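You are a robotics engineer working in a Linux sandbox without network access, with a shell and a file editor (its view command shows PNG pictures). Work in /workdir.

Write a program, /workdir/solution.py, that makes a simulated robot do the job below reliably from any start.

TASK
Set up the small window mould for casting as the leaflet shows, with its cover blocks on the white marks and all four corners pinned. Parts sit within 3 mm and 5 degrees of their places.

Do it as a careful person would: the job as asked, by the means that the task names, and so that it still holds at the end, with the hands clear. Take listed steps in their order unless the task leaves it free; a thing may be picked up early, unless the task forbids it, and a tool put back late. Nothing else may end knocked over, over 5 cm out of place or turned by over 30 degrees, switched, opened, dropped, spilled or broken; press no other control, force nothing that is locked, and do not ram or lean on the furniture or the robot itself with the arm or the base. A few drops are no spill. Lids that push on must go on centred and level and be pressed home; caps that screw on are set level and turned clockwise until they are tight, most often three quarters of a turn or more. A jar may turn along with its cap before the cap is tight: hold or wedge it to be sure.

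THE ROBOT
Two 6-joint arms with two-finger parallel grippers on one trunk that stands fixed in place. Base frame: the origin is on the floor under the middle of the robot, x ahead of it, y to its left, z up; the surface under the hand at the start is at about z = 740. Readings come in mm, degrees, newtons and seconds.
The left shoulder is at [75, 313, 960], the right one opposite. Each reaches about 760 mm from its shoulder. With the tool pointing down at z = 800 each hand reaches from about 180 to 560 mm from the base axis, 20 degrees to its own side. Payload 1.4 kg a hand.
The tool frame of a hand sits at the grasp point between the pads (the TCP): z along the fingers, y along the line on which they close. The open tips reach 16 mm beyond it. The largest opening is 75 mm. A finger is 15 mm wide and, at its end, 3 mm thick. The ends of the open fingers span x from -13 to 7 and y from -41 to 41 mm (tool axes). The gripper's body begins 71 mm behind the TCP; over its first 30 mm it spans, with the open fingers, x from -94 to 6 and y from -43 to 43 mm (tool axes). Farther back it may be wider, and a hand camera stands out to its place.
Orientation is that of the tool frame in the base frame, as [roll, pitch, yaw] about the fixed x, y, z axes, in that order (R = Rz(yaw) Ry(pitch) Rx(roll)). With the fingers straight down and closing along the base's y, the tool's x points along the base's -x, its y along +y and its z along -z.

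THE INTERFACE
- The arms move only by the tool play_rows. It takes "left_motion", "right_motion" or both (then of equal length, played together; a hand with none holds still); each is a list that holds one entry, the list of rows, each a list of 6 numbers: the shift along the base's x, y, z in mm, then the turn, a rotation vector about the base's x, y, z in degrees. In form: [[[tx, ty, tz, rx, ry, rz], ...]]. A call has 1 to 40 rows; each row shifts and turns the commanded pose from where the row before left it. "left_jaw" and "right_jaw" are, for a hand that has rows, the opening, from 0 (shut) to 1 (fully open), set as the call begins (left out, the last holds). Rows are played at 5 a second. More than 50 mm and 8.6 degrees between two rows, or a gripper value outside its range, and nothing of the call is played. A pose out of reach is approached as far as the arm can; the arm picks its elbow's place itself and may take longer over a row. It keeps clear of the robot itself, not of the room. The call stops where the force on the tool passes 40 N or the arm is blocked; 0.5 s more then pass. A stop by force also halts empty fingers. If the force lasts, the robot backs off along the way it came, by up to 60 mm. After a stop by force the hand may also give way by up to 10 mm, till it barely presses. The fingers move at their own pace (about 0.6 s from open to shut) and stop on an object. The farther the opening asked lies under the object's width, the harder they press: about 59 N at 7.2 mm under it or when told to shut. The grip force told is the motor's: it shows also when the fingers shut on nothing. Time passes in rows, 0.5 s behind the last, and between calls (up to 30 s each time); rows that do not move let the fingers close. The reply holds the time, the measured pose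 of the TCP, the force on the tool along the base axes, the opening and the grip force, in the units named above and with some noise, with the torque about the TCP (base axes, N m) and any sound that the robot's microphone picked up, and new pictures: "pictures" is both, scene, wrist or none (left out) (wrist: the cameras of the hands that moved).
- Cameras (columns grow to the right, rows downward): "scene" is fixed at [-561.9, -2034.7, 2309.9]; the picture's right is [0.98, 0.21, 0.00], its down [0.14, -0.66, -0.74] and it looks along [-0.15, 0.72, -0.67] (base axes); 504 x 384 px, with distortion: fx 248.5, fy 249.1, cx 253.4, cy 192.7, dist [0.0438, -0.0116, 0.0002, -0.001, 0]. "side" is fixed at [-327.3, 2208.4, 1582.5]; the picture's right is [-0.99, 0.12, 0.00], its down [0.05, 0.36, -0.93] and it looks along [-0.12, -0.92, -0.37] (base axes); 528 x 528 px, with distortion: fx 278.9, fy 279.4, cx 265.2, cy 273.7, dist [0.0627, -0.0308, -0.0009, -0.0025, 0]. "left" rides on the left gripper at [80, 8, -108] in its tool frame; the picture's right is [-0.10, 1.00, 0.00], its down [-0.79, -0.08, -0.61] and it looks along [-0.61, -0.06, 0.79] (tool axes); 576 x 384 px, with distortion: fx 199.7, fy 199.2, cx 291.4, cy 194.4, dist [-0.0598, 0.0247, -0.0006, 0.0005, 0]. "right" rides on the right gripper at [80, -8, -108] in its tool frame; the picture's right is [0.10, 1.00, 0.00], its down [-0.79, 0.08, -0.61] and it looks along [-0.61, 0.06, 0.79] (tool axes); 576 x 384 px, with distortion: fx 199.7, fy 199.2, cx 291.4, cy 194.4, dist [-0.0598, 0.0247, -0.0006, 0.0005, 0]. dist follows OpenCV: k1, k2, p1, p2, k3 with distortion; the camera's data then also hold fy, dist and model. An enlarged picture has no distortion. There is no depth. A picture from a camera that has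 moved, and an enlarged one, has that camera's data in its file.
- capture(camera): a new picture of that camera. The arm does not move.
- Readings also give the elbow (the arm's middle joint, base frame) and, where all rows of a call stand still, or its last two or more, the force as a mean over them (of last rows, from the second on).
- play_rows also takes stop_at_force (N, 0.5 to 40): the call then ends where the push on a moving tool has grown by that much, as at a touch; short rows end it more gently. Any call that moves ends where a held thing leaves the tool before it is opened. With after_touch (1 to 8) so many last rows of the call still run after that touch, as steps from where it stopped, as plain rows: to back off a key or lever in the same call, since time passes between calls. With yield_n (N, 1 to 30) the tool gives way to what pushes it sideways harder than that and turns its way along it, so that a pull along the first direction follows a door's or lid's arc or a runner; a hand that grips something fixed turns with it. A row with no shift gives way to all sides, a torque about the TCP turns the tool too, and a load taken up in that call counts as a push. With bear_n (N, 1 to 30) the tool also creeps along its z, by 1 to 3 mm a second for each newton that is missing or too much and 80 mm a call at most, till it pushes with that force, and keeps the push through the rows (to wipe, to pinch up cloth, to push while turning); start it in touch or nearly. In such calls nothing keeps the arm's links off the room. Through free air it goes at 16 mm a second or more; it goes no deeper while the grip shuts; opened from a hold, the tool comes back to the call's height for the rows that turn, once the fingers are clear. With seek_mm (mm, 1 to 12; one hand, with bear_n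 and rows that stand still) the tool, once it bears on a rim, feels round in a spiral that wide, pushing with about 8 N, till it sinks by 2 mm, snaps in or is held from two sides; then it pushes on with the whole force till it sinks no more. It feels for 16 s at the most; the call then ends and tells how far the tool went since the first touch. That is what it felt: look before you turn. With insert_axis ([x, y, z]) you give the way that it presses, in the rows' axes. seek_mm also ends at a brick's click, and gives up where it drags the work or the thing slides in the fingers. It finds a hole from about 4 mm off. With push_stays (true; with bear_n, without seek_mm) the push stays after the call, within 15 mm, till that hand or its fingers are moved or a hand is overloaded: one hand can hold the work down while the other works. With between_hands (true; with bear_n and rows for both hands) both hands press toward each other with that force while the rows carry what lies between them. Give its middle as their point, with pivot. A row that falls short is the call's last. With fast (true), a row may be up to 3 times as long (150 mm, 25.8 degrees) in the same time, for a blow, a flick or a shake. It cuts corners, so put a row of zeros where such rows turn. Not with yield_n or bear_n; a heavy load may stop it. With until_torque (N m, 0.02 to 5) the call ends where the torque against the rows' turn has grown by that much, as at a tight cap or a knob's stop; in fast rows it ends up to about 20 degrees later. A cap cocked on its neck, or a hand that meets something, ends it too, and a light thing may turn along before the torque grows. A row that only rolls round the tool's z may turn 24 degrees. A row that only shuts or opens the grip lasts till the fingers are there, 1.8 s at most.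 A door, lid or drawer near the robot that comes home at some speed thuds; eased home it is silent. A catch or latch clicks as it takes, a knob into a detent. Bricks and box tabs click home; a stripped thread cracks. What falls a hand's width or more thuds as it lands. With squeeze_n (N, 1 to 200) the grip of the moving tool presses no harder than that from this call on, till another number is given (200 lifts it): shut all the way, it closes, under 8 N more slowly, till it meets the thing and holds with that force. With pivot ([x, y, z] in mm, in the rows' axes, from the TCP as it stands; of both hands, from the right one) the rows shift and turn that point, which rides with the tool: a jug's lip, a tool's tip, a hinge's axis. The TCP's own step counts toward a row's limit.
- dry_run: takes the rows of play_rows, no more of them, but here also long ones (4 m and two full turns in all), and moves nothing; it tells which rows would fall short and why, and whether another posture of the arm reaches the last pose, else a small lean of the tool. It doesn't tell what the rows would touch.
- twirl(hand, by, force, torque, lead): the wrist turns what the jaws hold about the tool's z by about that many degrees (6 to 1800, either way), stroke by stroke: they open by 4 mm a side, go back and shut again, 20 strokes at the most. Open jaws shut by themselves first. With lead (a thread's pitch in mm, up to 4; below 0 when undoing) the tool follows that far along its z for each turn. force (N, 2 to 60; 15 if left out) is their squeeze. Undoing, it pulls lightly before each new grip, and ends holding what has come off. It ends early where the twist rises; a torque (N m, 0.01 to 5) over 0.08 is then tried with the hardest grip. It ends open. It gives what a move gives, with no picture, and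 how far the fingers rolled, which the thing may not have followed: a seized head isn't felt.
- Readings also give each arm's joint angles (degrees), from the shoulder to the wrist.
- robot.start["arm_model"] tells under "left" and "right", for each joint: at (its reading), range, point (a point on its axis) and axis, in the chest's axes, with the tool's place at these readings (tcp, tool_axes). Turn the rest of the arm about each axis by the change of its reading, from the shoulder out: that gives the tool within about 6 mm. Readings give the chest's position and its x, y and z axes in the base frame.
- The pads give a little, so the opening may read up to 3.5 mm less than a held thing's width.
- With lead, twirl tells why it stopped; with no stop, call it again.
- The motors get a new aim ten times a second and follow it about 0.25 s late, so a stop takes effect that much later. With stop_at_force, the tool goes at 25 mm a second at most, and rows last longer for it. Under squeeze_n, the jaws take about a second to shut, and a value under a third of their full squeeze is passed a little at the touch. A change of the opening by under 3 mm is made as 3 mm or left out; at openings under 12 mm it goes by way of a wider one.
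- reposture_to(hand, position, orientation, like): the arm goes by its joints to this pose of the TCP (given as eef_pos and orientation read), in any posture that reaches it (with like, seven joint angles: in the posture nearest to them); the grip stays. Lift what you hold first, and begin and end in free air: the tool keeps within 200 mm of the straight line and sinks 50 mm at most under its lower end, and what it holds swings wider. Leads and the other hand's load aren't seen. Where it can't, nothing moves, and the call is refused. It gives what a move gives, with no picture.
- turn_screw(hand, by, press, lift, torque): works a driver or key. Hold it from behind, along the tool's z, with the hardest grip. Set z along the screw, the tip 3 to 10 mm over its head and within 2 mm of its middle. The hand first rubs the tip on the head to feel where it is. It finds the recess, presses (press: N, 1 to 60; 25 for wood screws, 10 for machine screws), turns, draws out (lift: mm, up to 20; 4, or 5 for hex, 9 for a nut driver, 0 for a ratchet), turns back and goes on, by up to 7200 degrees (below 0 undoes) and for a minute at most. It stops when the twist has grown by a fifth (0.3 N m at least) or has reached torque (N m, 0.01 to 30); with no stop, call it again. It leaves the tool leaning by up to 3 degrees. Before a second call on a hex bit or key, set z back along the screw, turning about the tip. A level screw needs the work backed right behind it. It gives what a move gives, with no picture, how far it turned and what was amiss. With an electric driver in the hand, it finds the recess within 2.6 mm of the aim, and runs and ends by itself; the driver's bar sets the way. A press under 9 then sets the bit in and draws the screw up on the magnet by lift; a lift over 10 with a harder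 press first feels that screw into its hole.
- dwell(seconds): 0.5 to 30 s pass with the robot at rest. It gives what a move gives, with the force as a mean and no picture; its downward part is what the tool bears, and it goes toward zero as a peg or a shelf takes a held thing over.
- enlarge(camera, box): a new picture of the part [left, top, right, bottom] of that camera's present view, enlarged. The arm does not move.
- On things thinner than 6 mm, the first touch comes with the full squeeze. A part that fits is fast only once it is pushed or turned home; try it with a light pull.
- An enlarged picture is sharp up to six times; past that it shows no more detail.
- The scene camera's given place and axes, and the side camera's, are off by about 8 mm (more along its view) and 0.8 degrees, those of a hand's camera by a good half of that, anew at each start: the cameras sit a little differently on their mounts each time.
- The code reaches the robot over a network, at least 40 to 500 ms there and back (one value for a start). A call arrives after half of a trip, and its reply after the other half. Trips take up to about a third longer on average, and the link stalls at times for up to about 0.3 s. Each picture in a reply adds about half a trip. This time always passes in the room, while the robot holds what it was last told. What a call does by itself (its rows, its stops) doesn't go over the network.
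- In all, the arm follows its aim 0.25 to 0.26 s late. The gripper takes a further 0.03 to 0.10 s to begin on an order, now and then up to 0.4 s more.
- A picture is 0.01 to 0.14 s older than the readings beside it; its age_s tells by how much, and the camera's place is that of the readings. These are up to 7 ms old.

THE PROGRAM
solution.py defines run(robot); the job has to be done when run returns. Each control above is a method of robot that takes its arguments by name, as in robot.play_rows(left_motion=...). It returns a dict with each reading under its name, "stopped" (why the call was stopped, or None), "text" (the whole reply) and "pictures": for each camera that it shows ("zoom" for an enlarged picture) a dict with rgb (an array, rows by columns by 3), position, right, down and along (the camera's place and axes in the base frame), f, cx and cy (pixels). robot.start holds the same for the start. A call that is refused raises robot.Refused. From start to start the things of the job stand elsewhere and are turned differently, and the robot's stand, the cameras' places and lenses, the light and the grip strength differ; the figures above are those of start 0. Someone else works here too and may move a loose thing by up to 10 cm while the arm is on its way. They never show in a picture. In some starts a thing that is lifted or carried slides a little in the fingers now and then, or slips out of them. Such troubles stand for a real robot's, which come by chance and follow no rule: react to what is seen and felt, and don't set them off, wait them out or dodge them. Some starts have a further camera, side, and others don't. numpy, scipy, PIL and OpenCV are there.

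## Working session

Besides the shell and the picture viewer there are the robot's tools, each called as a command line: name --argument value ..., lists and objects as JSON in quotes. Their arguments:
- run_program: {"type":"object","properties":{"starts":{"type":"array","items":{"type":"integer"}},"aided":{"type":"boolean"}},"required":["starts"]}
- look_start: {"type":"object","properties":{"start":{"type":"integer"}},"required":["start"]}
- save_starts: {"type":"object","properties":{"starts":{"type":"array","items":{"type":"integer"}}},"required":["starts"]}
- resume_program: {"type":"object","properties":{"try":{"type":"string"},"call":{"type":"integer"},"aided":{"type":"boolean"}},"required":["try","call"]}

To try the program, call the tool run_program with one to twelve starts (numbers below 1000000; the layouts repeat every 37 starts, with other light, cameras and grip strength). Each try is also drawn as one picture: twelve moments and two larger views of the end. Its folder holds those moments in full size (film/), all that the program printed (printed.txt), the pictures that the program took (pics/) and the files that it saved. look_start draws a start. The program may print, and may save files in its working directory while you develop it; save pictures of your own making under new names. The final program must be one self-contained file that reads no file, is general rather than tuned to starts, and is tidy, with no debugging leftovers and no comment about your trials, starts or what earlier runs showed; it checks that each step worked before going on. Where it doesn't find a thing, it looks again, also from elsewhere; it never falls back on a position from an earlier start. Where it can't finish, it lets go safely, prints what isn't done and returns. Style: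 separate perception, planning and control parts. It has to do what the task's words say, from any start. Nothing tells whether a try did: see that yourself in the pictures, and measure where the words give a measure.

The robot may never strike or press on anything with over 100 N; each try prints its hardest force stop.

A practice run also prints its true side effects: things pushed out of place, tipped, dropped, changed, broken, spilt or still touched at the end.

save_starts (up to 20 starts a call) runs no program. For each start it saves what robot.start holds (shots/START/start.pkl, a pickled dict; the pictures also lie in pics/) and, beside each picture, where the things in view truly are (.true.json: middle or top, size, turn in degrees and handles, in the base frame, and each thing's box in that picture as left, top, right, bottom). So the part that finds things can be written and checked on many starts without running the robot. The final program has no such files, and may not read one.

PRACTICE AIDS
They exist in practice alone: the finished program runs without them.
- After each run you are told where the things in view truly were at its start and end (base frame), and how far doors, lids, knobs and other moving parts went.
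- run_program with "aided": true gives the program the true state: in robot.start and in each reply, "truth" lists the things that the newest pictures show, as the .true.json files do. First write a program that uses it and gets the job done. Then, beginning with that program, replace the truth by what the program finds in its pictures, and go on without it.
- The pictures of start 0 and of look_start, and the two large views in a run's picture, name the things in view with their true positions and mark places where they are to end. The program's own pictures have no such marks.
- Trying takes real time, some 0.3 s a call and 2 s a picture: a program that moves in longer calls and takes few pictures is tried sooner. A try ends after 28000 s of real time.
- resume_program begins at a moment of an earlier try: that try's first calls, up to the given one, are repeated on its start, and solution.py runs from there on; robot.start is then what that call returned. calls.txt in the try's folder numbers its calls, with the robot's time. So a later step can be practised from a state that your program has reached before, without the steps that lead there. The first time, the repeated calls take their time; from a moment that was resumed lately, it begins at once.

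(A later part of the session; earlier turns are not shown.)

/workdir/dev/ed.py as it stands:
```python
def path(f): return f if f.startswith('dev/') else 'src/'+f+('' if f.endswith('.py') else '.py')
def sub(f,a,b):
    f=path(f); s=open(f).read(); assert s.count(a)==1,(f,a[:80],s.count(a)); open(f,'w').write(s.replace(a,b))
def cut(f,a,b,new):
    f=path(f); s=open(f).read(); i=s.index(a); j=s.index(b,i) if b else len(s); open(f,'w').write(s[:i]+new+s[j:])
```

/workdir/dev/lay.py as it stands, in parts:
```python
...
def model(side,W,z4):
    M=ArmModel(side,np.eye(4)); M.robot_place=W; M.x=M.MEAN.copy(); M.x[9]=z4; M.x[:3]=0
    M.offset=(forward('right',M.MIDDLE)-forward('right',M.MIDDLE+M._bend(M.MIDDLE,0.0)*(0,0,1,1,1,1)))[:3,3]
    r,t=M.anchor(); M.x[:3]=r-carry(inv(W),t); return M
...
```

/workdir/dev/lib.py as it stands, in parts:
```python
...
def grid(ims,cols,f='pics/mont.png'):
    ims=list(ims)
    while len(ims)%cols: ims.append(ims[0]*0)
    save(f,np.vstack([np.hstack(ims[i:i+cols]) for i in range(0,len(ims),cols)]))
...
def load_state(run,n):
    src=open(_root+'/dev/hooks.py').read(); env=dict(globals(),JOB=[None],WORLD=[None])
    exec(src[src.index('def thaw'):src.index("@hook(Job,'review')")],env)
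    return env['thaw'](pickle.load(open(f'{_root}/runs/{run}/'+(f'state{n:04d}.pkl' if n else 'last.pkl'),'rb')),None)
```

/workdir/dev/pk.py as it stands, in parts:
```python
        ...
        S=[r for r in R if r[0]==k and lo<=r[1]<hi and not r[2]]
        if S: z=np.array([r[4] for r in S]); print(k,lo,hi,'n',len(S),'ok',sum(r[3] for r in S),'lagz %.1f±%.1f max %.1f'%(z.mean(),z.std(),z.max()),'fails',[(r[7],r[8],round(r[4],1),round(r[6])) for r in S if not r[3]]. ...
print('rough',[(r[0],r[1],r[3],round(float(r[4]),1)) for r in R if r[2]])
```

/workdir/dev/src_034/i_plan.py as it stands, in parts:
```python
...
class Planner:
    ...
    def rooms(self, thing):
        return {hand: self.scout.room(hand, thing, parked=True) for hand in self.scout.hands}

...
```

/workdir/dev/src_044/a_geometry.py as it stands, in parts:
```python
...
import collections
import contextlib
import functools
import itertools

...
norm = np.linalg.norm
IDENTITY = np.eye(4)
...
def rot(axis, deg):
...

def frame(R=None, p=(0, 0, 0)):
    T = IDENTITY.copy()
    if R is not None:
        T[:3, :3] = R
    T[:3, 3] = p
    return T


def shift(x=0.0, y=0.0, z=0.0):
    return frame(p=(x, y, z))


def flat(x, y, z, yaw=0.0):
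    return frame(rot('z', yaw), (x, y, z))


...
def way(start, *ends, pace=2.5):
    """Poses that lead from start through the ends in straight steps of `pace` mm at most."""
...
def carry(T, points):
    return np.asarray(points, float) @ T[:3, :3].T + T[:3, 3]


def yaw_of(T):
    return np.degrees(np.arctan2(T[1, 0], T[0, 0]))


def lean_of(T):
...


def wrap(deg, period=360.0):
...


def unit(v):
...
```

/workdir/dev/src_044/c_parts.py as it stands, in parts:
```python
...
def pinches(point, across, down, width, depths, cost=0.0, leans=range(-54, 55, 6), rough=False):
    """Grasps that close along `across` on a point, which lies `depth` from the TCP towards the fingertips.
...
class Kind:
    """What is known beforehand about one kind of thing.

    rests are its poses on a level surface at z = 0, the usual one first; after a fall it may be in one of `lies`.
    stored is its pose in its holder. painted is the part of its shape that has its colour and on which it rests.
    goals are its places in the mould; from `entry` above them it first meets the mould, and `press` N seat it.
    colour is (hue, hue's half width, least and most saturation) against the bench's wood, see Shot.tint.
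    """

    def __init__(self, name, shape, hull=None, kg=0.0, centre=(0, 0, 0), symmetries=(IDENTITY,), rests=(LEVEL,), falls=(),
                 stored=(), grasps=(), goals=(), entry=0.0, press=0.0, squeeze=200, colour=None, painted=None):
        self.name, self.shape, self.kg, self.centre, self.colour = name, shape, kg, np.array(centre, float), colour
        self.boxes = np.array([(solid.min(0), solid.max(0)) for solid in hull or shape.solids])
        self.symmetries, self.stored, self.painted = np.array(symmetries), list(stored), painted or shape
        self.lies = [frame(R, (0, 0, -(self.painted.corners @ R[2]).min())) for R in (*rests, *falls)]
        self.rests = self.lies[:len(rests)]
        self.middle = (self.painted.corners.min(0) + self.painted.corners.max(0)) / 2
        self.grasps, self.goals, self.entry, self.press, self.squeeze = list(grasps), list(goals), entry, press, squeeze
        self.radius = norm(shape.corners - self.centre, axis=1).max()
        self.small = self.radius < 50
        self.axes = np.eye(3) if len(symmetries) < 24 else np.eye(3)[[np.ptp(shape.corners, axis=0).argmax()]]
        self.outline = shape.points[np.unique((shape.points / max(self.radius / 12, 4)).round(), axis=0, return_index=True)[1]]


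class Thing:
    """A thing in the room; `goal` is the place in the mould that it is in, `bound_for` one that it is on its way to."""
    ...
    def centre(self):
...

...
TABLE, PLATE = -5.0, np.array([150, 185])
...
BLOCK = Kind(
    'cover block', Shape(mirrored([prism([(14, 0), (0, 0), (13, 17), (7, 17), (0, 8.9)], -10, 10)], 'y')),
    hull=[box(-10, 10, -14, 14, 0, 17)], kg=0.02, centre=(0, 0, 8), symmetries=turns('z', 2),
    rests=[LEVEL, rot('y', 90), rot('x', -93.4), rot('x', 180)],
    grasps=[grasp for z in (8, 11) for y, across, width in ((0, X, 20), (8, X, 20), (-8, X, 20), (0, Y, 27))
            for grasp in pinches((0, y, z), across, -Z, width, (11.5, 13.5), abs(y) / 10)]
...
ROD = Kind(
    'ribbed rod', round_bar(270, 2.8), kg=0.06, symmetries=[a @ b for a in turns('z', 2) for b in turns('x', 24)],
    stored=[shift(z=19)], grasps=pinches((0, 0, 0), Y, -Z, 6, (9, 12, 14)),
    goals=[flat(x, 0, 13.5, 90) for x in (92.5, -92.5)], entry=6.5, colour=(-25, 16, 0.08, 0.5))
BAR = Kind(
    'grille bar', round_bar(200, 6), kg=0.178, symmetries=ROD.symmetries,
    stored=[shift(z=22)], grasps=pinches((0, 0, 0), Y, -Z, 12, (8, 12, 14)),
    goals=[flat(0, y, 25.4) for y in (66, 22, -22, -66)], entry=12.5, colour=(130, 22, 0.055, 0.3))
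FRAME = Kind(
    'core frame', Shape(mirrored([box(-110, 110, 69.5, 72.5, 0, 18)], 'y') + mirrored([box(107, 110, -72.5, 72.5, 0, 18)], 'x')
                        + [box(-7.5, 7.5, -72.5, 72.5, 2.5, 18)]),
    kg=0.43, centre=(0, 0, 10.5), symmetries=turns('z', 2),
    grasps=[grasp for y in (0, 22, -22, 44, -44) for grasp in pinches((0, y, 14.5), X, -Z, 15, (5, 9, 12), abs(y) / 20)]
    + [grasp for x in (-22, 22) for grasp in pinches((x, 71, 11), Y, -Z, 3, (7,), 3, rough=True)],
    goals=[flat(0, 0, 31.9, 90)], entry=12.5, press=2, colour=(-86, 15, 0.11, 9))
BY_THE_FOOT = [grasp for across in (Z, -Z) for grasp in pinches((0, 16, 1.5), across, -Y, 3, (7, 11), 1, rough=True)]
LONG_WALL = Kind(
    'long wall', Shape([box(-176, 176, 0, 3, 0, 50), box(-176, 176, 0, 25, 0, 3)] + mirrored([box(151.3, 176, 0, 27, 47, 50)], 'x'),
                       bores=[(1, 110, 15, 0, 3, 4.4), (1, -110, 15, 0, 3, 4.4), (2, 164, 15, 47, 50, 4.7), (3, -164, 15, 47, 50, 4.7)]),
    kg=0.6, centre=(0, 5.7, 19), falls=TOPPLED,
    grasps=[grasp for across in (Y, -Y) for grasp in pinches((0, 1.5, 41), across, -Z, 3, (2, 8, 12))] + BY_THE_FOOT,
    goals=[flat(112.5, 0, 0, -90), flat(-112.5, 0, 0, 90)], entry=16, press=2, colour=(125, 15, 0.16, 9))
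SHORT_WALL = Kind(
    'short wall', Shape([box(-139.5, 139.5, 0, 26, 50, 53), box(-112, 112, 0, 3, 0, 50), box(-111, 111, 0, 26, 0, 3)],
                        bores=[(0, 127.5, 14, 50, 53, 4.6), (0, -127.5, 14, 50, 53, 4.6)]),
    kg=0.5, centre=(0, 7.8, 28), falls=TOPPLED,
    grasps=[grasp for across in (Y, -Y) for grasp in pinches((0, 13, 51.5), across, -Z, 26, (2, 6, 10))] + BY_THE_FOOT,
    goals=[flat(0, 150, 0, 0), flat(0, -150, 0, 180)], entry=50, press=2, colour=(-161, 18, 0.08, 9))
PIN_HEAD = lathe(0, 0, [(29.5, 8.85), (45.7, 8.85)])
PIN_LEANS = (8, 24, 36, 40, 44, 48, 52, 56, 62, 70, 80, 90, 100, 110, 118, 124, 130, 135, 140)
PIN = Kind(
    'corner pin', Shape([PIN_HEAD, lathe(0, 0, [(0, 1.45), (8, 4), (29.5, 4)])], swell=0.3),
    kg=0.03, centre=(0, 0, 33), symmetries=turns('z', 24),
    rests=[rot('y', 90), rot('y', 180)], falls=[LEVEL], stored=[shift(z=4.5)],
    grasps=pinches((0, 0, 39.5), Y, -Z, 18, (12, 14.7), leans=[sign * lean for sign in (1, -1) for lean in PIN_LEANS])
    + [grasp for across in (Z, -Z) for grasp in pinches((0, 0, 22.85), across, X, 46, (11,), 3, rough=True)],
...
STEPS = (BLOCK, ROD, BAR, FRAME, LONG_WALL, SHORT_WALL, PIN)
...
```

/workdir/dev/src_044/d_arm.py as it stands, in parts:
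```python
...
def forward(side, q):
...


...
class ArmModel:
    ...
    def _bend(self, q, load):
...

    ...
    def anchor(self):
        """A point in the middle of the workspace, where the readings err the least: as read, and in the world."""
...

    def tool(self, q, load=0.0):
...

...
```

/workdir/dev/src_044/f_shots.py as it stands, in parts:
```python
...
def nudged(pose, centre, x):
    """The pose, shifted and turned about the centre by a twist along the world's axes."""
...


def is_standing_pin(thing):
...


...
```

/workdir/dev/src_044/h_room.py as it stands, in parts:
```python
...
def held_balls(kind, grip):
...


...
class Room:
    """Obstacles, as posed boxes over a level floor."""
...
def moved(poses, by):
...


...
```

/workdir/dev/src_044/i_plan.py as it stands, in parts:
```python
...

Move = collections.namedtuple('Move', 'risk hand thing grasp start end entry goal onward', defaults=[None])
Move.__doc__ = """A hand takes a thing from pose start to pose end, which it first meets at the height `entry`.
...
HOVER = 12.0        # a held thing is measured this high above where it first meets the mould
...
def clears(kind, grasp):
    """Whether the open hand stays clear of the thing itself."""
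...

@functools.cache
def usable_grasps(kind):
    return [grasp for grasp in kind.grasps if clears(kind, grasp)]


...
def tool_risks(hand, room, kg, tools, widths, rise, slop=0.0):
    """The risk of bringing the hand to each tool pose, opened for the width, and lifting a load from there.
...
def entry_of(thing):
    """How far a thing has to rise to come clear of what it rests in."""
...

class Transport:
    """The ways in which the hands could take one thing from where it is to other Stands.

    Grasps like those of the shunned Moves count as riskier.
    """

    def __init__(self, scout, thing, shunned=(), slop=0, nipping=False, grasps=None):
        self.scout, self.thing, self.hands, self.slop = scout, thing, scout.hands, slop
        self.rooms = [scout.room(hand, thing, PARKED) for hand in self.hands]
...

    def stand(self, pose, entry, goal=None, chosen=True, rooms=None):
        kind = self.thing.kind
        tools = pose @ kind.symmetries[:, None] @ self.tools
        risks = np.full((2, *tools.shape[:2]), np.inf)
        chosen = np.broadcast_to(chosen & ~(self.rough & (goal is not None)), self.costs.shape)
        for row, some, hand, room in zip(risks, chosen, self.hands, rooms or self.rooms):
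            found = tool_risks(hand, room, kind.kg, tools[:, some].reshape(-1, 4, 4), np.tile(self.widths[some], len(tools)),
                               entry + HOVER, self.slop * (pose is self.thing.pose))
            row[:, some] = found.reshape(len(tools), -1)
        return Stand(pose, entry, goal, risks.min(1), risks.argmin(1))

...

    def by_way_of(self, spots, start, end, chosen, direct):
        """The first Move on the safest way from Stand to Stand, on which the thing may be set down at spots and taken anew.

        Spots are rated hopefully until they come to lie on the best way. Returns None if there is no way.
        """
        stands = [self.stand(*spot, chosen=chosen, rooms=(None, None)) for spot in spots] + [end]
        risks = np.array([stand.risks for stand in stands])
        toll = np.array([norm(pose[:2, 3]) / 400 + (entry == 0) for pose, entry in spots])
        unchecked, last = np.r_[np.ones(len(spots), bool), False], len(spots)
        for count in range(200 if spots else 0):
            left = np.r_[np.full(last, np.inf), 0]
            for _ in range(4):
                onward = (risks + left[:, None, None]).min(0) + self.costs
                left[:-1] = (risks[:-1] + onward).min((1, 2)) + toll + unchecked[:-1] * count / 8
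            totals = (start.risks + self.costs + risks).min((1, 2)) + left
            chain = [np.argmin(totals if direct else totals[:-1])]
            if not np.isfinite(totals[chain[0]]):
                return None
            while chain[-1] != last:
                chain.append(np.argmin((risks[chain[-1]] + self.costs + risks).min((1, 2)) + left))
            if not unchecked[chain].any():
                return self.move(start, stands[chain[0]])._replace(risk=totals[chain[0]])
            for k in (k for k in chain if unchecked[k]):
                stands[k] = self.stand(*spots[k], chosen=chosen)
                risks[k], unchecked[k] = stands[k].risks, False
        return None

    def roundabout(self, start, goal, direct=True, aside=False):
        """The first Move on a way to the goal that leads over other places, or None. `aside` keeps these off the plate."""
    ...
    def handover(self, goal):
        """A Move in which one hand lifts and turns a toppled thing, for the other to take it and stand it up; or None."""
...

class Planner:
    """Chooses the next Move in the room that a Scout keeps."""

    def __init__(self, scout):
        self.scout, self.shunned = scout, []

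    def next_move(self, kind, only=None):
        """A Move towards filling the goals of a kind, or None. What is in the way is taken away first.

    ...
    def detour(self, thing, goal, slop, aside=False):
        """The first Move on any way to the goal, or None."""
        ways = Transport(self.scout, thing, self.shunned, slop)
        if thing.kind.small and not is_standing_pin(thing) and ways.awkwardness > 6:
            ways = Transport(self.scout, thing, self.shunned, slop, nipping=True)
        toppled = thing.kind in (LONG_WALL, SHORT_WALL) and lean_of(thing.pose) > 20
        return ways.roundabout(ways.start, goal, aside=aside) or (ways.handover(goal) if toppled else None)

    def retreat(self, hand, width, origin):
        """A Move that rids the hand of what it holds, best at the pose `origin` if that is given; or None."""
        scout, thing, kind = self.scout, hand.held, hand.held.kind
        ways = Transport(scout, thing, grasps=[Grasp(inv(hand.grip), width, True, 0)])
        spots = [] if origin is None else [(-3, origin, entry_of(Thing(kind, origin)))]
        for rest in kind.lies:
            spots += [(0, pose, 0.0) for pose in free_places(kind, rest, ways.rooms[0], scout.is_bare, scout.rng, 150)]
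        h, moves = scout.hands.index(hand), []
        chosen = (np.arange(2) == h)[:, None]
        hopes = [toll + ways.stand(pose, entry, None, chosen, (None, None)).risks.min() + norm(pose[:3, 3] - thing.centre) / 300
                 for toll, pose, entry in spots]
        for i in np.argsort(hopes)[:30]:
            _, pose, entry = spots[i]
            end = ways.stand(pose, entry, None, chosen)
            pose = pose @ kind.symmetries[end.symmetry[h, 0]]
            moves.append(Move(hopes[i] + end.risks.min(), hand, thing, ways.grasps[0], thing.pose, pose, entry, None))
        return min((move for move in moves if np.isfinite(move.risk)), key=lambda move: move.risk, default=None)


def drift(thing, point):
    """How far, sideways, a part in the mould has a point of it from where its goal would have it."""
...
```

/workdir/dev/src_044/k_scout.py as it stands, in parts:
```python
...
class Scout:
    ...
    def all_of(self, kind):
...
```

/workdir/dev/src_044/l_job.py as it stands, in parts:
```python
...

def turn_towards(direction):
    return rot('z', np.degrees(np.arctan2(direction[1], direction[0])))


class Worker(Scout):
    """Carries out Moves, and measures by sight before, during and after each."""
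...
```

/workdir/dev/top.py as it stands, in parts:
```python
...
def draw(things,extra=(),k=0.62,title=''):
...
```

```bash
cd /workdir && export OMP_NUM_THREADS=1; cat > dev/ee.py <<'E'
from ed import *
sub('a_geometry',"import contextlib\n","import contextlib\nimport copy\n")
sub('c_parts',"""    goals are its places in the mould;""","""    handles are grasps far from its centre, by which it can be dragged or used as a rake.
    goals are its places in the mould;""")
sub('c_parts',"stored=(), grasps=(), goals=(), entry=0.0,","stored=(), grasps=(), handles=(), goals=(), entry=0.0,")
sub('c_parts',"        self.radius = norm(shape.corners","        self.handles = list(handles)\n        self.radius = norm(shape.corners")
sub('c_parts',"""grasps=pinches((0, 0, 0), Y, -Z, 6, (9, 12, 14)),
""","""grasps=pinches((0, 0, 0), Y, -Z, 6, (9, 12, 14)),
    handles=[grasp for x in (45, 100) for grasp in pinches((x, 0, 0), Y, -Z, 6, (9,), x / 200, range(-48, 49, 8))],
""")
sub('c_parts',"""Y, -Z, 3, (7,), 3, rough=True)],
""","""Y, -Z, 3, (7,), 3, rough=True)],
    handles=[grasp for sign in (1, -1) for place, across in [((108.5, y, 11), X) for y in (-52, -26, 0, 26, 52)]
             + [((x, 71, 11), Y) for x in (-85, -35, 35, 85)] for grasp in pinches(place, sign * across, -Z, 3, (8,))],
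""")
sub('c_parts',"pinches((0, 0, 39.5), Y, -Z, 18, (12, 14.7), leans=[sign * lean for sign in (1, -1) for lean in PIN_LEANS])",
 "[grasp for depth, cost in ((12, 0), (14.7, 1.5)) for grasp in pinches((0, 0, 39.5), Y, -Z, 18, (depth,), cost, PIN_LEANS)]")
sub('c_parts',"PIN_LEANS = (8, 24, 36, 40, 44, 48, 52, 56, 62, 70, 80, 90, 100, 110, 118, 124, 130, 135, 140)",
 "PIN_LEANS = np.outer((1, -1), (8, 24, 36, 40, 44, 48, 52, 56, 62, 70, 80, 90, 100, 110, 118, 124, 130, 135, 140)).ravel()")

cut('i_plan',"Move = collections","LEAD =",'''Move = collections.namedtuple('Move', 'risk hand thing grasp start end entry goal stroke onward', defaults=[None, None])
Move.__doc__ = """A hand takes a thing from pose start to pose end, which it first meets at the height `entry`.

If there is a stroke, the thing then goes on along the bench.
If there is an onward Move, the end is in the air and the other hand takes over there.
"""
Stroke = collections.namedtuple('Stroke', 'motion pushed')
Stroke.__doc__ = """A held thing's level motion in the world, and the thing that it pushes along if it serves as a rake."""
Stand = collections.namedtuple('Stand', 'pose entry goal stroke risks symmetry')
Stand.__doc__ = """A pose in which a thing is or could be, and for each hand and grasp its risk and the symmetry to use."""

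''')
sub('i_plan','''def usable_grasps(kind):
    return [grasp for grasp in kind.grasps if clears(kind, grasp)]
''','''def usable_grasps(kind, handles=False):
    return [grasp for grasp in kind.grasps + kind.handles * handles if clears(kind, grasp)]
''')
cut('i_plan',"    def stand(self, pose, entry","    def by_way_of",'''    def stand(self, pose, entry, goal=None, chosen=True, rooms=None, stroke=None):
        kind = self.thing.kind
        chosen = np.broadcast_to(chosen & ~(self.rough & (goal is not None)), self.costs.shape)
        risks = np.where(chosen, 0, np.inf)[:, None].repeat(len(kind.symmetries), 1)
        for place in [pose] if stroke is None else [pose, *way(pose, stroke.motion @ pose, pace=60)]:
            tools = place @ kind.symmetries[:, None] @ self.tools
            for row, hand, room in zip(risks, self.hands, rooms or self.rooms):
                some = np.nonzero(np.isfinite(row))
                found = tool_risks(hand, room, kind.kg, tools[some], self.widths[some[1]], entry + HOVER, self.slop * (place is self.thing.pose))
                row[some] = np.maximum(row[some], found)
        return Stand(pose, entry, goal, stroke, risks.min(1), risks.argmin(1))

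    def move(self, start, end):
        """The least risky Move from Stand to Stand."""
        risks = start.risks + end.risks + self.costs
        h, g = np.unravel_index(np.argmin(risks), risks.shape)
        poses = (stand.pose @ self.thing.kind.symmetries[stand.symmetry[h, g]] for stand in (start, end))
        return Move(risks[h, g], self.hands[h], self.thing, self.grasps[g], *poses, end.entry, end.goal, end.stroke)

''')
sub('i_plan',"class Planner:",'''# ============================================================================ planning: what is out of reach

def slides_freely(kind, room, pose, motion, gap):
    """Whether a thing can go along the bench and stay `gap` mm from the obstacles, or no nearer than it is at first."""
    gaps = room.gaps(np.array([pose, *way(pose, motion @ pose, pace=12)]), held_balls(kind, IDENTITY), cap=gap, floor=False)
    return gaps.min() > gaps[0] - 1 and gaps[-1] > gap - 1


def plan_drag(scout, thing, goal, shunned):
    """A Move that drags a thing over the bench to where it can be lifted to its goal; or None."""
    kind, offers = thing.kind, []
    lifts, drags = Transport(scout, thing, shunned), Transport(scout, thing, shunned, grasps=usable_grasps(kind, handles=True))
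    end = lifts.stand(goal, kind.entry, goal)
    for x, y, turn in scout.rng.uniform((-130, -220, -45), (20, 220, 45), (1500, 3)) * scout.rng.uniform(0.3, 1, (1500, 1)):
        motion = shift(*thing.centre) @ flat(x, y, 0, turn) @ shift(*-thing.centre)
        if len(offers) < 60 and slides_freely(kind, lifts.rooms[0], thing.pose, motion, 10):
            onward = lifts.move(lifts.stand(motion @ thing.pose, entry_of(thing)), end).risk
            offers.append((onward + norm((x, y, 2 * turn)) / 150, motion))
    moves = []
    for risk, motion in sorted(offers, key=lambda offer: offer[0])[:12]:
        stand = drags.stand(thing.pose, -HOVER, stroke=Stroke(motion, None))
        move = drags.move(stand._replace(risks=0), stand)
        moves.append(move._replace(risk=move.risk + risk))
    return least_risky(moves)


class Raking:
    """Plans how a long part, held as a rake, draws in a small thing that would be hard to pick up once it is due."""

    HARD, HOPELESS = 4.5, 9.0
    GAP = 11.0      # the rake comes down this far behind the thing

    def __init__(self, scout, thing):
        earlier = STEPS[:STEPS.index(thing.kind)]
        self.scout, self.thing, self.later = scout, thing, copy.copy(scout)
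        self.later.things = [t for t in scout.things if t.kind not in (*earlier, thing.kind)]
        self.later.things += [Thing(kind, goal) for kind in earlier for goal in kind.goals]
        self.shoulder = min((hand.model.shoulder_place for hand in scout.hands), key=lambda place: norm(place - thing.centre))
        self.awkwardness = self.awkwardness_at(thing.pose)

    @property
    def needed(self):
        return self.awkwardness > self.HARD and self.remoteness(self.thing.pose) > 0 and not is_standing_pin(self.thing)

    def awkwardness_at(self, pose):
        return min(Transport(self.later, Thing(self.thing.kind, pose)).awkwardness, self.HOPELESS)

    def remoteness(self, pose):
        """A risk that grows with how far out the thing would lie."""
        return max(norm((carry(pose, self.thing.kind.centre) - self.shoulder)[:2]) - 600, 0) / 20

    def random_stroke(self, kind):
        """A pose in which a rake of this kind has its low end behind the thing, and its Stroke from there."""
        rng, points = self.scout.rng, carry(self.thing.pose, self.thing.kind.outline)
        side, (slant, tilt, overshoot, length) = rng.choice((1, -1)), rng.uniform((5, 2, 10, 35), (95, 12, 35, 150))
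        push, outward = (turn_towards(self.shoulder - self.thing.centre) @ rot('z', side * slant) @ np.diag([1, side, 1])).T[:2]
        turn = turn_towards(outward) @ rot('y', tilt) @ rot('z', rng.choice((0, 180)))
        blade = kind.outline @ turn.T
        blade = blade[blade[:, 2] < blade[:, 2].min() + 12]
        place = (push * ((points @ push).min() - (blade @ push).max() - self.GAP) + Z * (TABLE - blade[:, 2].min())
                 + outward * ((points @ outward).max() - (blade @ outward).max() + overshoot))
        return frame(turn, place), Stroke(shift(*length * push), self.thing)

    def outcomes(self, stroke):
        """The two likeliest poses of the thing after a stroke, which turns it square to the rake."""
        thing, travel = self.thing, stroke.motion[:3, 3]
        push, lengthwise = unit(travel), thing.pose[:3, np.ptp(thing.kind.outline, axis=0).argmax()]
        rear, turn = (carry(thing.pose, thing.kind.outline) @ push).min(), wrap(yaw_of(turn_towards(push) @ turn_towards(lengthwise).T), 90)
        poses = [nudged(thing.pose, thing.centre, (0, 0, 0, 0, 0, by)) for by in (turn, turn - 90 * np.sign(turn))]
        return [moved(pose, travel + push * (rear - self.GAP - (carry(pose, thing.kind.outline) @ push).min())) for pose in poses]

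    def plan(self, rake, shunned):
        """The Move of the best stroke with this rake, its risk counting what is then left to do; None if none helps."""
        kind, thing, moves = rake.kind, self.thing, []
        ways = Transport(self.scout, rake, shunned, grasps=[g for g in usable_grasps(kind, handles=True) if not g.rough])
        room = Room([(t.pose, t.kind.boxes) for t in self.scout.things if t not in (rake, thing)])
        strokes = [(pose, stroke) for pose, stroke in (self.random_stroke(kind) for _ in range(900))
                   if room.gaps(np.array([pose, *way(pose, stroke.motion @ pose, pace=15)]), held_balls(kind, IDENTITY), 5, False).min() > 4
                   and slides_freely(thing.kind, room, thing.pose, stroke.motion, 8)]
        for pose, stroke in sorted(strokes, key=lambda entry: self.remoteness(entry[1].motion @ thing.pose)):
            if len(moves) < 40 and np.isfinite(ways.move(ways.start, ways.stand(pose, 18, rooms=(None, None), stroke=stroke)).risk):
                left = np.dot((0.7, 0.3), [self.awkwardness_at(pose) + self.remoteness(pose) for pose in self.outcomes(stroke)])
                if left < self.awkwardness + self.remoteness(thing.pose) - 1:
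                    move = ways.move(ways.start, ways.stand(pose, 18, stroke=stroke))
                    moves.append(move._replace(risk=move.risk + 2 * left))
        return least_risky(moves)


# ============================================================================ planning: what to do next

class Planner:''')
sub('i_plan',"class Transport:",'''def least_risky(moves):
    return min((move for move in moves if move and np.isfinite(move.risk)), key=lambda move: move.risk, default=None)


class Transport:''')
sub('i_plan',"        return min((move for move in moves if np.isfinite(move.risk)), key=lambda move: move.risk, default=None)\n\n\ndef drift","        return least_risky(moves)\n\n\ndef drift")
sub('i_plan',"""        return ways.roundabout(ways.start, goal, aside=aside) or (ways.handover(goal) if toppled else None)
""","""        move = ways.roundabout(ways.start, goal, aside=aside) or (ways.handover(goal) if toppled else None)
        if thing.kind is FRAME and not aside and not slop and thing.centre[2] < 7 and (move is None or move.risk > 12):
            return least_risky([move, plan_drag(self.scout, thing, goal, self.shunned)])
        return move
""")
sub('l_job','''def turn_towards(direction):
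    return rot('z', np.degrees(np.arctan2(direction[1], direction[0])))


''','')
sub('a_geometry',"def frame(R=None",'''def turn_towards(direction):
    return rot('z', np.degrees(np.arctan2(direction[1], direction[0])))


def frame(R=None''')
E
python dev/ee.py; grep -n "def nudged" -A5 src/*.py; grep -n "def yaw_of" -A3 src/a_geometry.py; cat > dev/rk.py <<'E'
# offline raking / dragging on recorded first states
import sys; sys.path.insert(0,'dev')
from p1 import *
import top
ims=[]
def with_offset(J,z4):
    for h in J.hands if z4 is not None else ():
        M=h.model; r,t=M.anchor(); M.x=M.x.copy(); M.x[9]=z4; M.offset=(forward('right',M.MIDDLE)-forward('right',M.MIDDLE+M._bend(M.MIDDLE,0.0)*(0,0,1,1,1,1)))[:3,3]
        M.robot_place=shift(*t-M.anchor()[1])@M.robot_place
def place(J,k,n=9):
    for t,g in list(zip(J.all_of(k),k.goals))[:n]: t.pose=g; t.goal=g
for r in sys.argv[1:]:
    J=load_state(r,int(sorted(glob.glob(f'runs/{r}/state*'))[0][-8:-4])); with_offset(J,float(os.environ['Z']) if 'Z' in os.environ else None)
    line=f'{r} c={[round(h.model.offset[0]) for h in J.hands]}'; extra=[]; first=[Thing(t.kind,t.pose) for t in J.things]
    def rake(kind,tools):
        global line
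        for t in J.all_of(kind):
            for _ in range(4):
                R=Raking(J,t)
                if not R.needed: break
                t0=time.time(); m=least_risky([R.plan(x,[]) for x in tools if x.goal is None]); line+=f'\n   {kind.name} {t.centre[:2].round()} a{R.awkwardness:.1f} '
                if m is None: line+=f'NONE {time.time()-t0:.0f}s'; break
                t.pose=R.outcomes(m.stroke)[0]; T=m.end@m.grasp.tool
                line+=f'{m.thing.kind.name} {m.hand.side} r{m.risk:.0f} len{norm(m.stroke.motion[:3,3]):.0f} lean{180-lean_of(T):.0f} x{m.grasp.tool[0,3]:.0f} -> {t.centre[:2].round()} a{R.awkwardness_at(t.pose):.1f} {time.time()-t0:.0f}s'
                extra.extend([(Thing(m.thing.kind,m.end),(255,0,0)),(Thing(m.thing.kind,m.stroke.motion@m.end),(255,170,0)),(Thing(kind,t.pose),(0,160,0))])
    for t,g in zip([t for t in J.all_of(BLOCK) if not Raking(J,t).needed],BLOCK.goals): t.pose=g; t.goal=g
    if 'B' in os.environ.get('K','BFP'): rake(BLOCK,J.all_of(ROD))
    for k in (BLOCK,ROD,BAR): place(J,k)
    if 'F' in os.environ.get('K','BFP'):
      for _ in range(3):
        t0=time.time(); m=Planner(J).next_move(FRAME)
        line+='\n   frame '+('NONE' if m is None else f'{m.hand.side} r{m.risk:.1f} lean{180-lean_of(m.start@m.grasp.tool):.0f} '+('DRAG' if m.stroke else 'goal' if m.goal is not None else 'stage'))+f' {time.time()-t0:.0f}s'
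        if m is None or m.goal is not None: break
        m.thing.pose=m.stroke.motion@m.thing.pose if m.stroke else m.end; extra.append((Thing(FRAME,m.thing.pose),(0,0,255)))
    place(J,FRAME)
    if 'P' in os.environ.get('K','BFP'):
      for k,n in ((LONG_WALL,0),(LONG_WALL,1),(SHORT_WALL,0),(SHORT_WALL,1)):
        place(J,k,n); rake(PIN,J.all_of(k)); place(J,k,n+1)
    print(line,flush=True); ims.append(top.draw(first,extra,title=r))
grid(ims,2)
E
python dev/rk.py 044_start1 044_start15 044_start16 044_start19 044_start32 044_start5
```

```text
src/f_shots.py:145:def nudged(pose, centre, x):
src/f_shots.py-146-    """The pose, shifted and turned about the centre by a twist along the world's axes."""
src/f_shots.py-147-    return shift(*centre) @ twist(x) @ shift(*-centre) @ pose
src/f_shots.py-148-
src/f_shots.py-149-
src/f_shots.py-150-def is_standing_pin(thing):
93:def yaw_of(T):
94-    return np.degrees(np.arctan2(T[1, 0], T[0, 0]))
95-
96-
044_start1 c=[8, -30]
   cover block [ 253. -298.] a9.0 ribbed rod right r7 len84 lean46 x-0 -> [ 187. -290.] a1.5 12s
   frame left r13.3 lean42 DRAG 2s
   frame left r8.1 lean42 goal 6s
   corner pin [315. 236.] a9.0 NONE 4s
   corner pin [347. 359.] a9.0 long wall left r26 len44 lean31 x2 -> [343. 327.] a5.8 3s
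   corner pin [343. 327.] a5.8 NONE 3s
   corner pin [315. 236.] a9.0 NONE 2s
   corner pin [343. 327.] a5.8 NONE 2s
   corner pin [315. 236.] a9.0 NONE 3s
   corner pin [343. 327.] a5.8 NONE 3s
   corner pin [315. 236.] a9.0 NONE 2s
   corner pin [343. 327.] a5.8 NONE 1s
044_start15 c=[-14, 2]
   frame left r9.2 lean42 goal 6s
   corner pin [330. 298.] a9.0 NONE 3s
   corner pin [317. 153.] a9.0 NONE 4s
   corner pin [257. 162.] a9.0 long wall left r22 len46 lean13 x-1 -> [258. 194.] a9.0 4s
   corner pin [258. 194.] a9.0 NONE 4s
   corner pin [330. 298.] a9.0 NONE 2s
   corner pin [317. 153.] a9.0 NONE 3s
   corner pin [258. 194.] a9.0 NONE 3s
   corner pin [330. 298.] a9.0 NONE 3s
   corner pin [317. 153.] a9.0 NONE 3s
   corner pin [258. 194.] a9.0 NONE 4s
   corner pin [330. 298.] a9.0 NONE 1s
   corner pin [317. 153.] a9.0 NONE 2s
   corner pin [258. 194.] a9.0 NONE 2s
044_start16 c=[1, 6]
   cover block [ 288. -267.] a9.0 ribbed rod right r7 len137 lean61 x-0 -> [ 164. -271.] a1.4 14s
   frame NONE 1s
   corner pin [319. 151.] a9.0 NONE 4s
   corner pin [319. 151.] a9.0 NONE 2s
   corner pin [319. 151.] a9.0 NONE 4s
   corner pin [319. 151.] a9.0 NONE 2s
044_start19 c=[-6, -16]
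   frame left r6.7 lean36 goal 0s
   corner pin [334. 303.] a9.0 NONE 4s
   corner pin [334. 303.] a9.0 NONE 2s
   corner pin [334. 303.] a9.0 NONE 2s
   corner pin [334. 303.] a9.0 NONE 1s
044_start32 c=[22, -2]
   cover block [ 284. -173.] a9.0 ribbed rod right r7 len107 lean46 x-0 -> [ 191. -180.] a1.4 13s
   frame NONE 2s
   corner pin [345. 193.] a9.0 NONE 4s
   corner pin [345. 193.] a9.0 NONE 2s
   corner pin [345. 193.] a9.0 NONE 3s
   corner pin [345. 193.] a9.0 NONE 2s
044_start5 c=[0, -20]
   cover block [ 393. -232.] a9.0 ribbed rod right r35 len43 lean62 x98 -> [ 366. -249.] a9.0 3s
   cover block [ 366. -249.] a9.0 NONE 2s
   frame left r4.5 lean36 goal 0s
```

```bash
cd /workdir && export OMP_NUM_THREADS=1; cat > dev/q2.py <<'E'
import sys; sys.path.insert(0,'dev')
from p1 import *
import top
def place(J,k,n=9):
    for t,g in list(zip(J.all_of(k),k.goals))[:n]: t.pose=g; t.goal=g
for r in ('044_start19','044_start32','044_start15','044_start1'):
  for tool in (ROD,LONG_WALL):
    J=load_state(r,75 if r!='044_start19' else int(sorted(glob.glob(f'runs/{r}/state*'))[0][-8:-4])) if os.path.exists(f'runs/{r}/state0075.pkl') else load_state(r,int(sorted(glob.glob(f'runs/{r}/state*'))[0][-8:-4]))
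    for k in STEPS[:4]: place(J,k)
    place(J,LONG_WALL,1); t=max(J.all_of(PIN),key=lambda t:t.centre[0]); R=Raking(J,t); rake=J.all_of(tool)[1]; kind=tool
    if tool is ROD: rake.pose=flat(0,66,60)
    ways=Transport(J,rake,[],grasps=[g for g in usable_grasps(kind,handles=True) if not g.rough])
    c=collections.Counter(); best=[]
    for _ in range(1500):
        pose,s=R.random_stroke(kind); P=np.array([pose,*way(pose,s.motion@pose,pace=15)]); B=held_balls(kind,IDENTITY)
        hit=[o.kind.name for o in J.things if o not in(rake,t) and Room([(o.pose,o.kind.boxes)]).gaps(P,B,5,False).min()<4]
        if hit: c[hit[0]]+=1; continue
        room=Room([(o.pose,o.kind.boxes) for o in J.things if o not in(rake,t)])
        if not slides_freely(PIN,room,t.pose,s.motion,8): c['path']+=1; continue
        st=ways.stand(pose,18,rooms=(None,None),stroke=s)
        if not np.isfinite(st.risks.min()): c['reach']+=1; continue
        if not np.isfinite(ways.move(ways.start,st).risk): c['pick']+=1; continue
        o=R.outcomes(s); c['ok']+=1; best.append((round(np.dot((.7,.3),[R.awkwardness_at(p)+R.remoteness(p) for p in o]),1),carry(o[0],PIN.centre)[:2].round(),s.motion[:2,3].round()))
    print(r,tool.name,t.centre[:2].round(),round(R.awkwardness+R.remoteness(t.pose),1),dict(c),sorted(best,key=lambda b:b[0])[:2])
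E
python dev/q2.py 2>&1 | sed 's/np.float64//g; s/array//g'
```

```text
044_start19 ribbed rod [334. 303.] 14.9 {'back of the bench': 486, 'short wall': 31, 'path': 77, 'pin block': 462, 'long wall': 293, 'ok': 143, 'reach': 5, 'corner pin': 3} [((7.5), ([278., 322.]), ([-66.,  22.])), ((7.7), ([287., 322.]), ([-57.,  22.]))]
044_start19 long wall [334. 303.] 14.9 {'back of the bench': 1268, 'short wall': 135, 'mould': 55, 'pin block': 35, 'ok': 1, 'corner pin': 2, 'long wall': 1, 'reach': 1, 'pick': 2} [((14.3), ([325., 261.]), ([-12., -53.]))]
044_start32 ribbed rod [345. 193.] 14.0 {'back of the bench': 864, 'short wall': 39, 'ok': 134, 'long wall': 158, 'pin block': 172, 'mould': 91, 'path': 36, 'corner pin': 2, 'reach': 4} [((4.3), ([258., 200.]), ([-97.,   7.])), ((5.0), ([255., 192.]), ([-102.,   -1.]))]
044_start32 long wall [345. 193.] 14.0 {'back of the bench': 1177, 'short wall': 12, 'long wall': 54, 'mould': 257} []
044_start15 ribbed rod [330. 298.] 15.0 {'back of the bench': 698, 'short wall': 9, 'path': 77, 'pin block': 221, 'ok': 69, 'corner pin': 91, 'long wall': 320, 'reach': 15} [((10.3), ([285., 328.]), ([-50.,  34.])), ((10.7), ([287., 327.]), ([-48.,  33.]))]
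044_start15 long wall [330. 298.] 15.0 {'back of the bench': 1416, 'short wall': 16, 'mould': 65, 'long wall': 2, 'pin block': 1} []
044_start1 ribbed rod [347. 359.] 14.6 {'back of the bench': 1043, 'ok': 95, 'reach': 5, 'pin block': 227, 'corner pin': 55, 'short wall': 42, 'long wall': 26, 'path': 7} [((3.5), ([266., 359.]), ([-92.,   1.])), ((3.6), ([268., 360.]), ([-91.,   1.]))]
044_start1 long wall [347. 359.] 14.6 {'back of the bench': 1413, 'ok': 4, 'pick': 11, 'short wall': 47, 'pin block': 11, 'mould': 14} [((13.0), ([343., 333.]), ([ -6., -37.])), ((14.1), ([340., 311.]), ([ -8., -59.]))]
```

```bash
cd /workdir && export OMP_NUM_THREADS=1; cat > dev/q2.py <<'E'
import sys; sys.path.insert(0,'dev')
from p1 import *
def place(J,k,n=9):
    for t,g in list(zip(J.all_of(k),k.goals))[:n]: t.pose=g; t.goal=g
for r in ('044_start32','044_start16','044_start29'):
    J=load_state(r,int(sorted(glob.glob(f'runs/{r}/state*'))[0][-8:-4]))
    for k in STEPS[:3]: place(J,k)
    t=J.all_of(FRAME)[0]; lifts=Transport(J,t); drags=Transport(J,t,grasps=usable_grasps(FRAME,True)); end=lifts.stand(FRAME.goals[0],FRAME.entry,FRAME.goals[0])
    print(r,t.centre,len(drags.grasps),'handle risks',drags.stand(t.pose,-HOVER).risks.min(1),'end',end.risks.min(1))
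    for dx in (0,-20,-40,-60):
        line=''
        for dy in range(60,-281,-30):
            M=shift(dx,dy); ok=slides_freely(FRAME,lifts.rooms[0],t.pose,M,10); a=lifts.move(lifts.stand(M@t.pose,6),end).risk; b=drags.stand(t.pose,-HOVER,stroke=Stroke(M,None)).risks.min()
            line+=f" {'+' if ok else '-'}{a:4.1f}/{b:3.1f}"
        print(line)
E
python dev/q2.py 2>&1 | sed 's/np.float64//g; s/array//g'
```

```text
044_start32 [279.52   9.06   5.5 ] 415 handle risks [1.03  inf] end [0.02 0.02]
 - inf/1.0 - 8.4/1.0 + inf/1.0 + inf/inf + inf/inf + inf/inf + 6.2/inf + 5.3/inf - 4.8/inf - 4.8/inf - 4.7/inf - 4.7/inf
 - 6.9/1.1 - 7.7/1.1 + 8.2/inf + 8.7/inf + 8.1/inf + 7.0/inf + 5.4/inf + 4.7/inf - 4.7/inf - 4.7/inf - 4.6/inf - 4.5/inf
 - 5.8/inf - 6.7/inf + 7.2/inf + 8.1/inf + 6.7/inf + 6.0/inf + 5.9/inf + 4.6/inf + 4.5/inf + 4.5/inf + 4.5/inf + 4.5/inf
 - 4.7/inf - 5.6/inf - 6.5/inf - 6.7/inf - 5.6/inf - 5.0/inf - 4.8/inf - 4.5/inf - 4.4/inf - 4.4/inf - 4.4/inf - 4.4/inf
044_start16 [262.54 -66.72   5.5 ] 415 handle risks [inf inf] end [0.02 0.12]
 + inf/inf + inf/inf + inf/inf + inf/inf + inf/inf + inf/inf - 7.1/inf - 7.0/inf - 5.4/inf - 5.3/inf - 5.3/inf - 4.9/inf
 + 8.1/inf + 9.8/inf + inf/inf + inf/inf + inf/inf + inf/inf + 6.0/inf + 5.9/inf + 4.9/inf + 4.8/inf + 4.8/inf + 4.8/inf
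 - 6.8/inf - 8.1/inf - 8.3/inf - inf/inf - inf/inf - 7.0/inf - 5.1/inf - 4.8/inf - 4.8/inf - 4.7/inf + 4.7/inf + 4.7/inf
 - 5.9/inf - 6.9/inf - 7.5/inf - 8.2/inf - 8.3/inf - 5.5/inf - 5.2/inf - 4.7/inf - 4.7/inf - 4.5/inf - 4.5/inf - 4.5/inf
044_start29 [277.59 -16.26   5.5 ] 415 handle risks [ inf 1.03] end [0.03 0.02]
 - inf/inf - inf/inf + inf/1.0 + 8.4/1.0 + inf/1.0 + 5.9/1.0 + 5.6/1.0 - 4.8/1.0 - 4.7/1.0 - 4.7/1.0 - 4.7/1.0 - 4.7/1.0
 - 8.1/inf - 9.2/inf + 8.2/inf + 7.4/1.0 + 7.0/1.0 + 4.8/1.0 + 4.7/1.0 - 4.7/1.0 - 4.5/1.0 - 4.5/1.0 - 4.5/1.0 - 4.5/1.0
 - 6.7/inf - 8.1/inf + 7.2/inf + 6.7/1.0 + 5.9/1.0 + 5.0/1.0 + 4.5/1.0 + 4.5/1.0 + 4.5/1.0 + 4.4/1.0 + 4.4/1.0 - 4.4/1.0
 - 5.7/inf - 6.7/inf - 6.2/inf - 5.6/inf - 4.8/1.0 - 4.8/1.0 - 4.4/1.0 - 4.4/1.0 - 4.4/1.0 - 4.4/1.0 - 4.4/1.0 - 4.3/1.0
```

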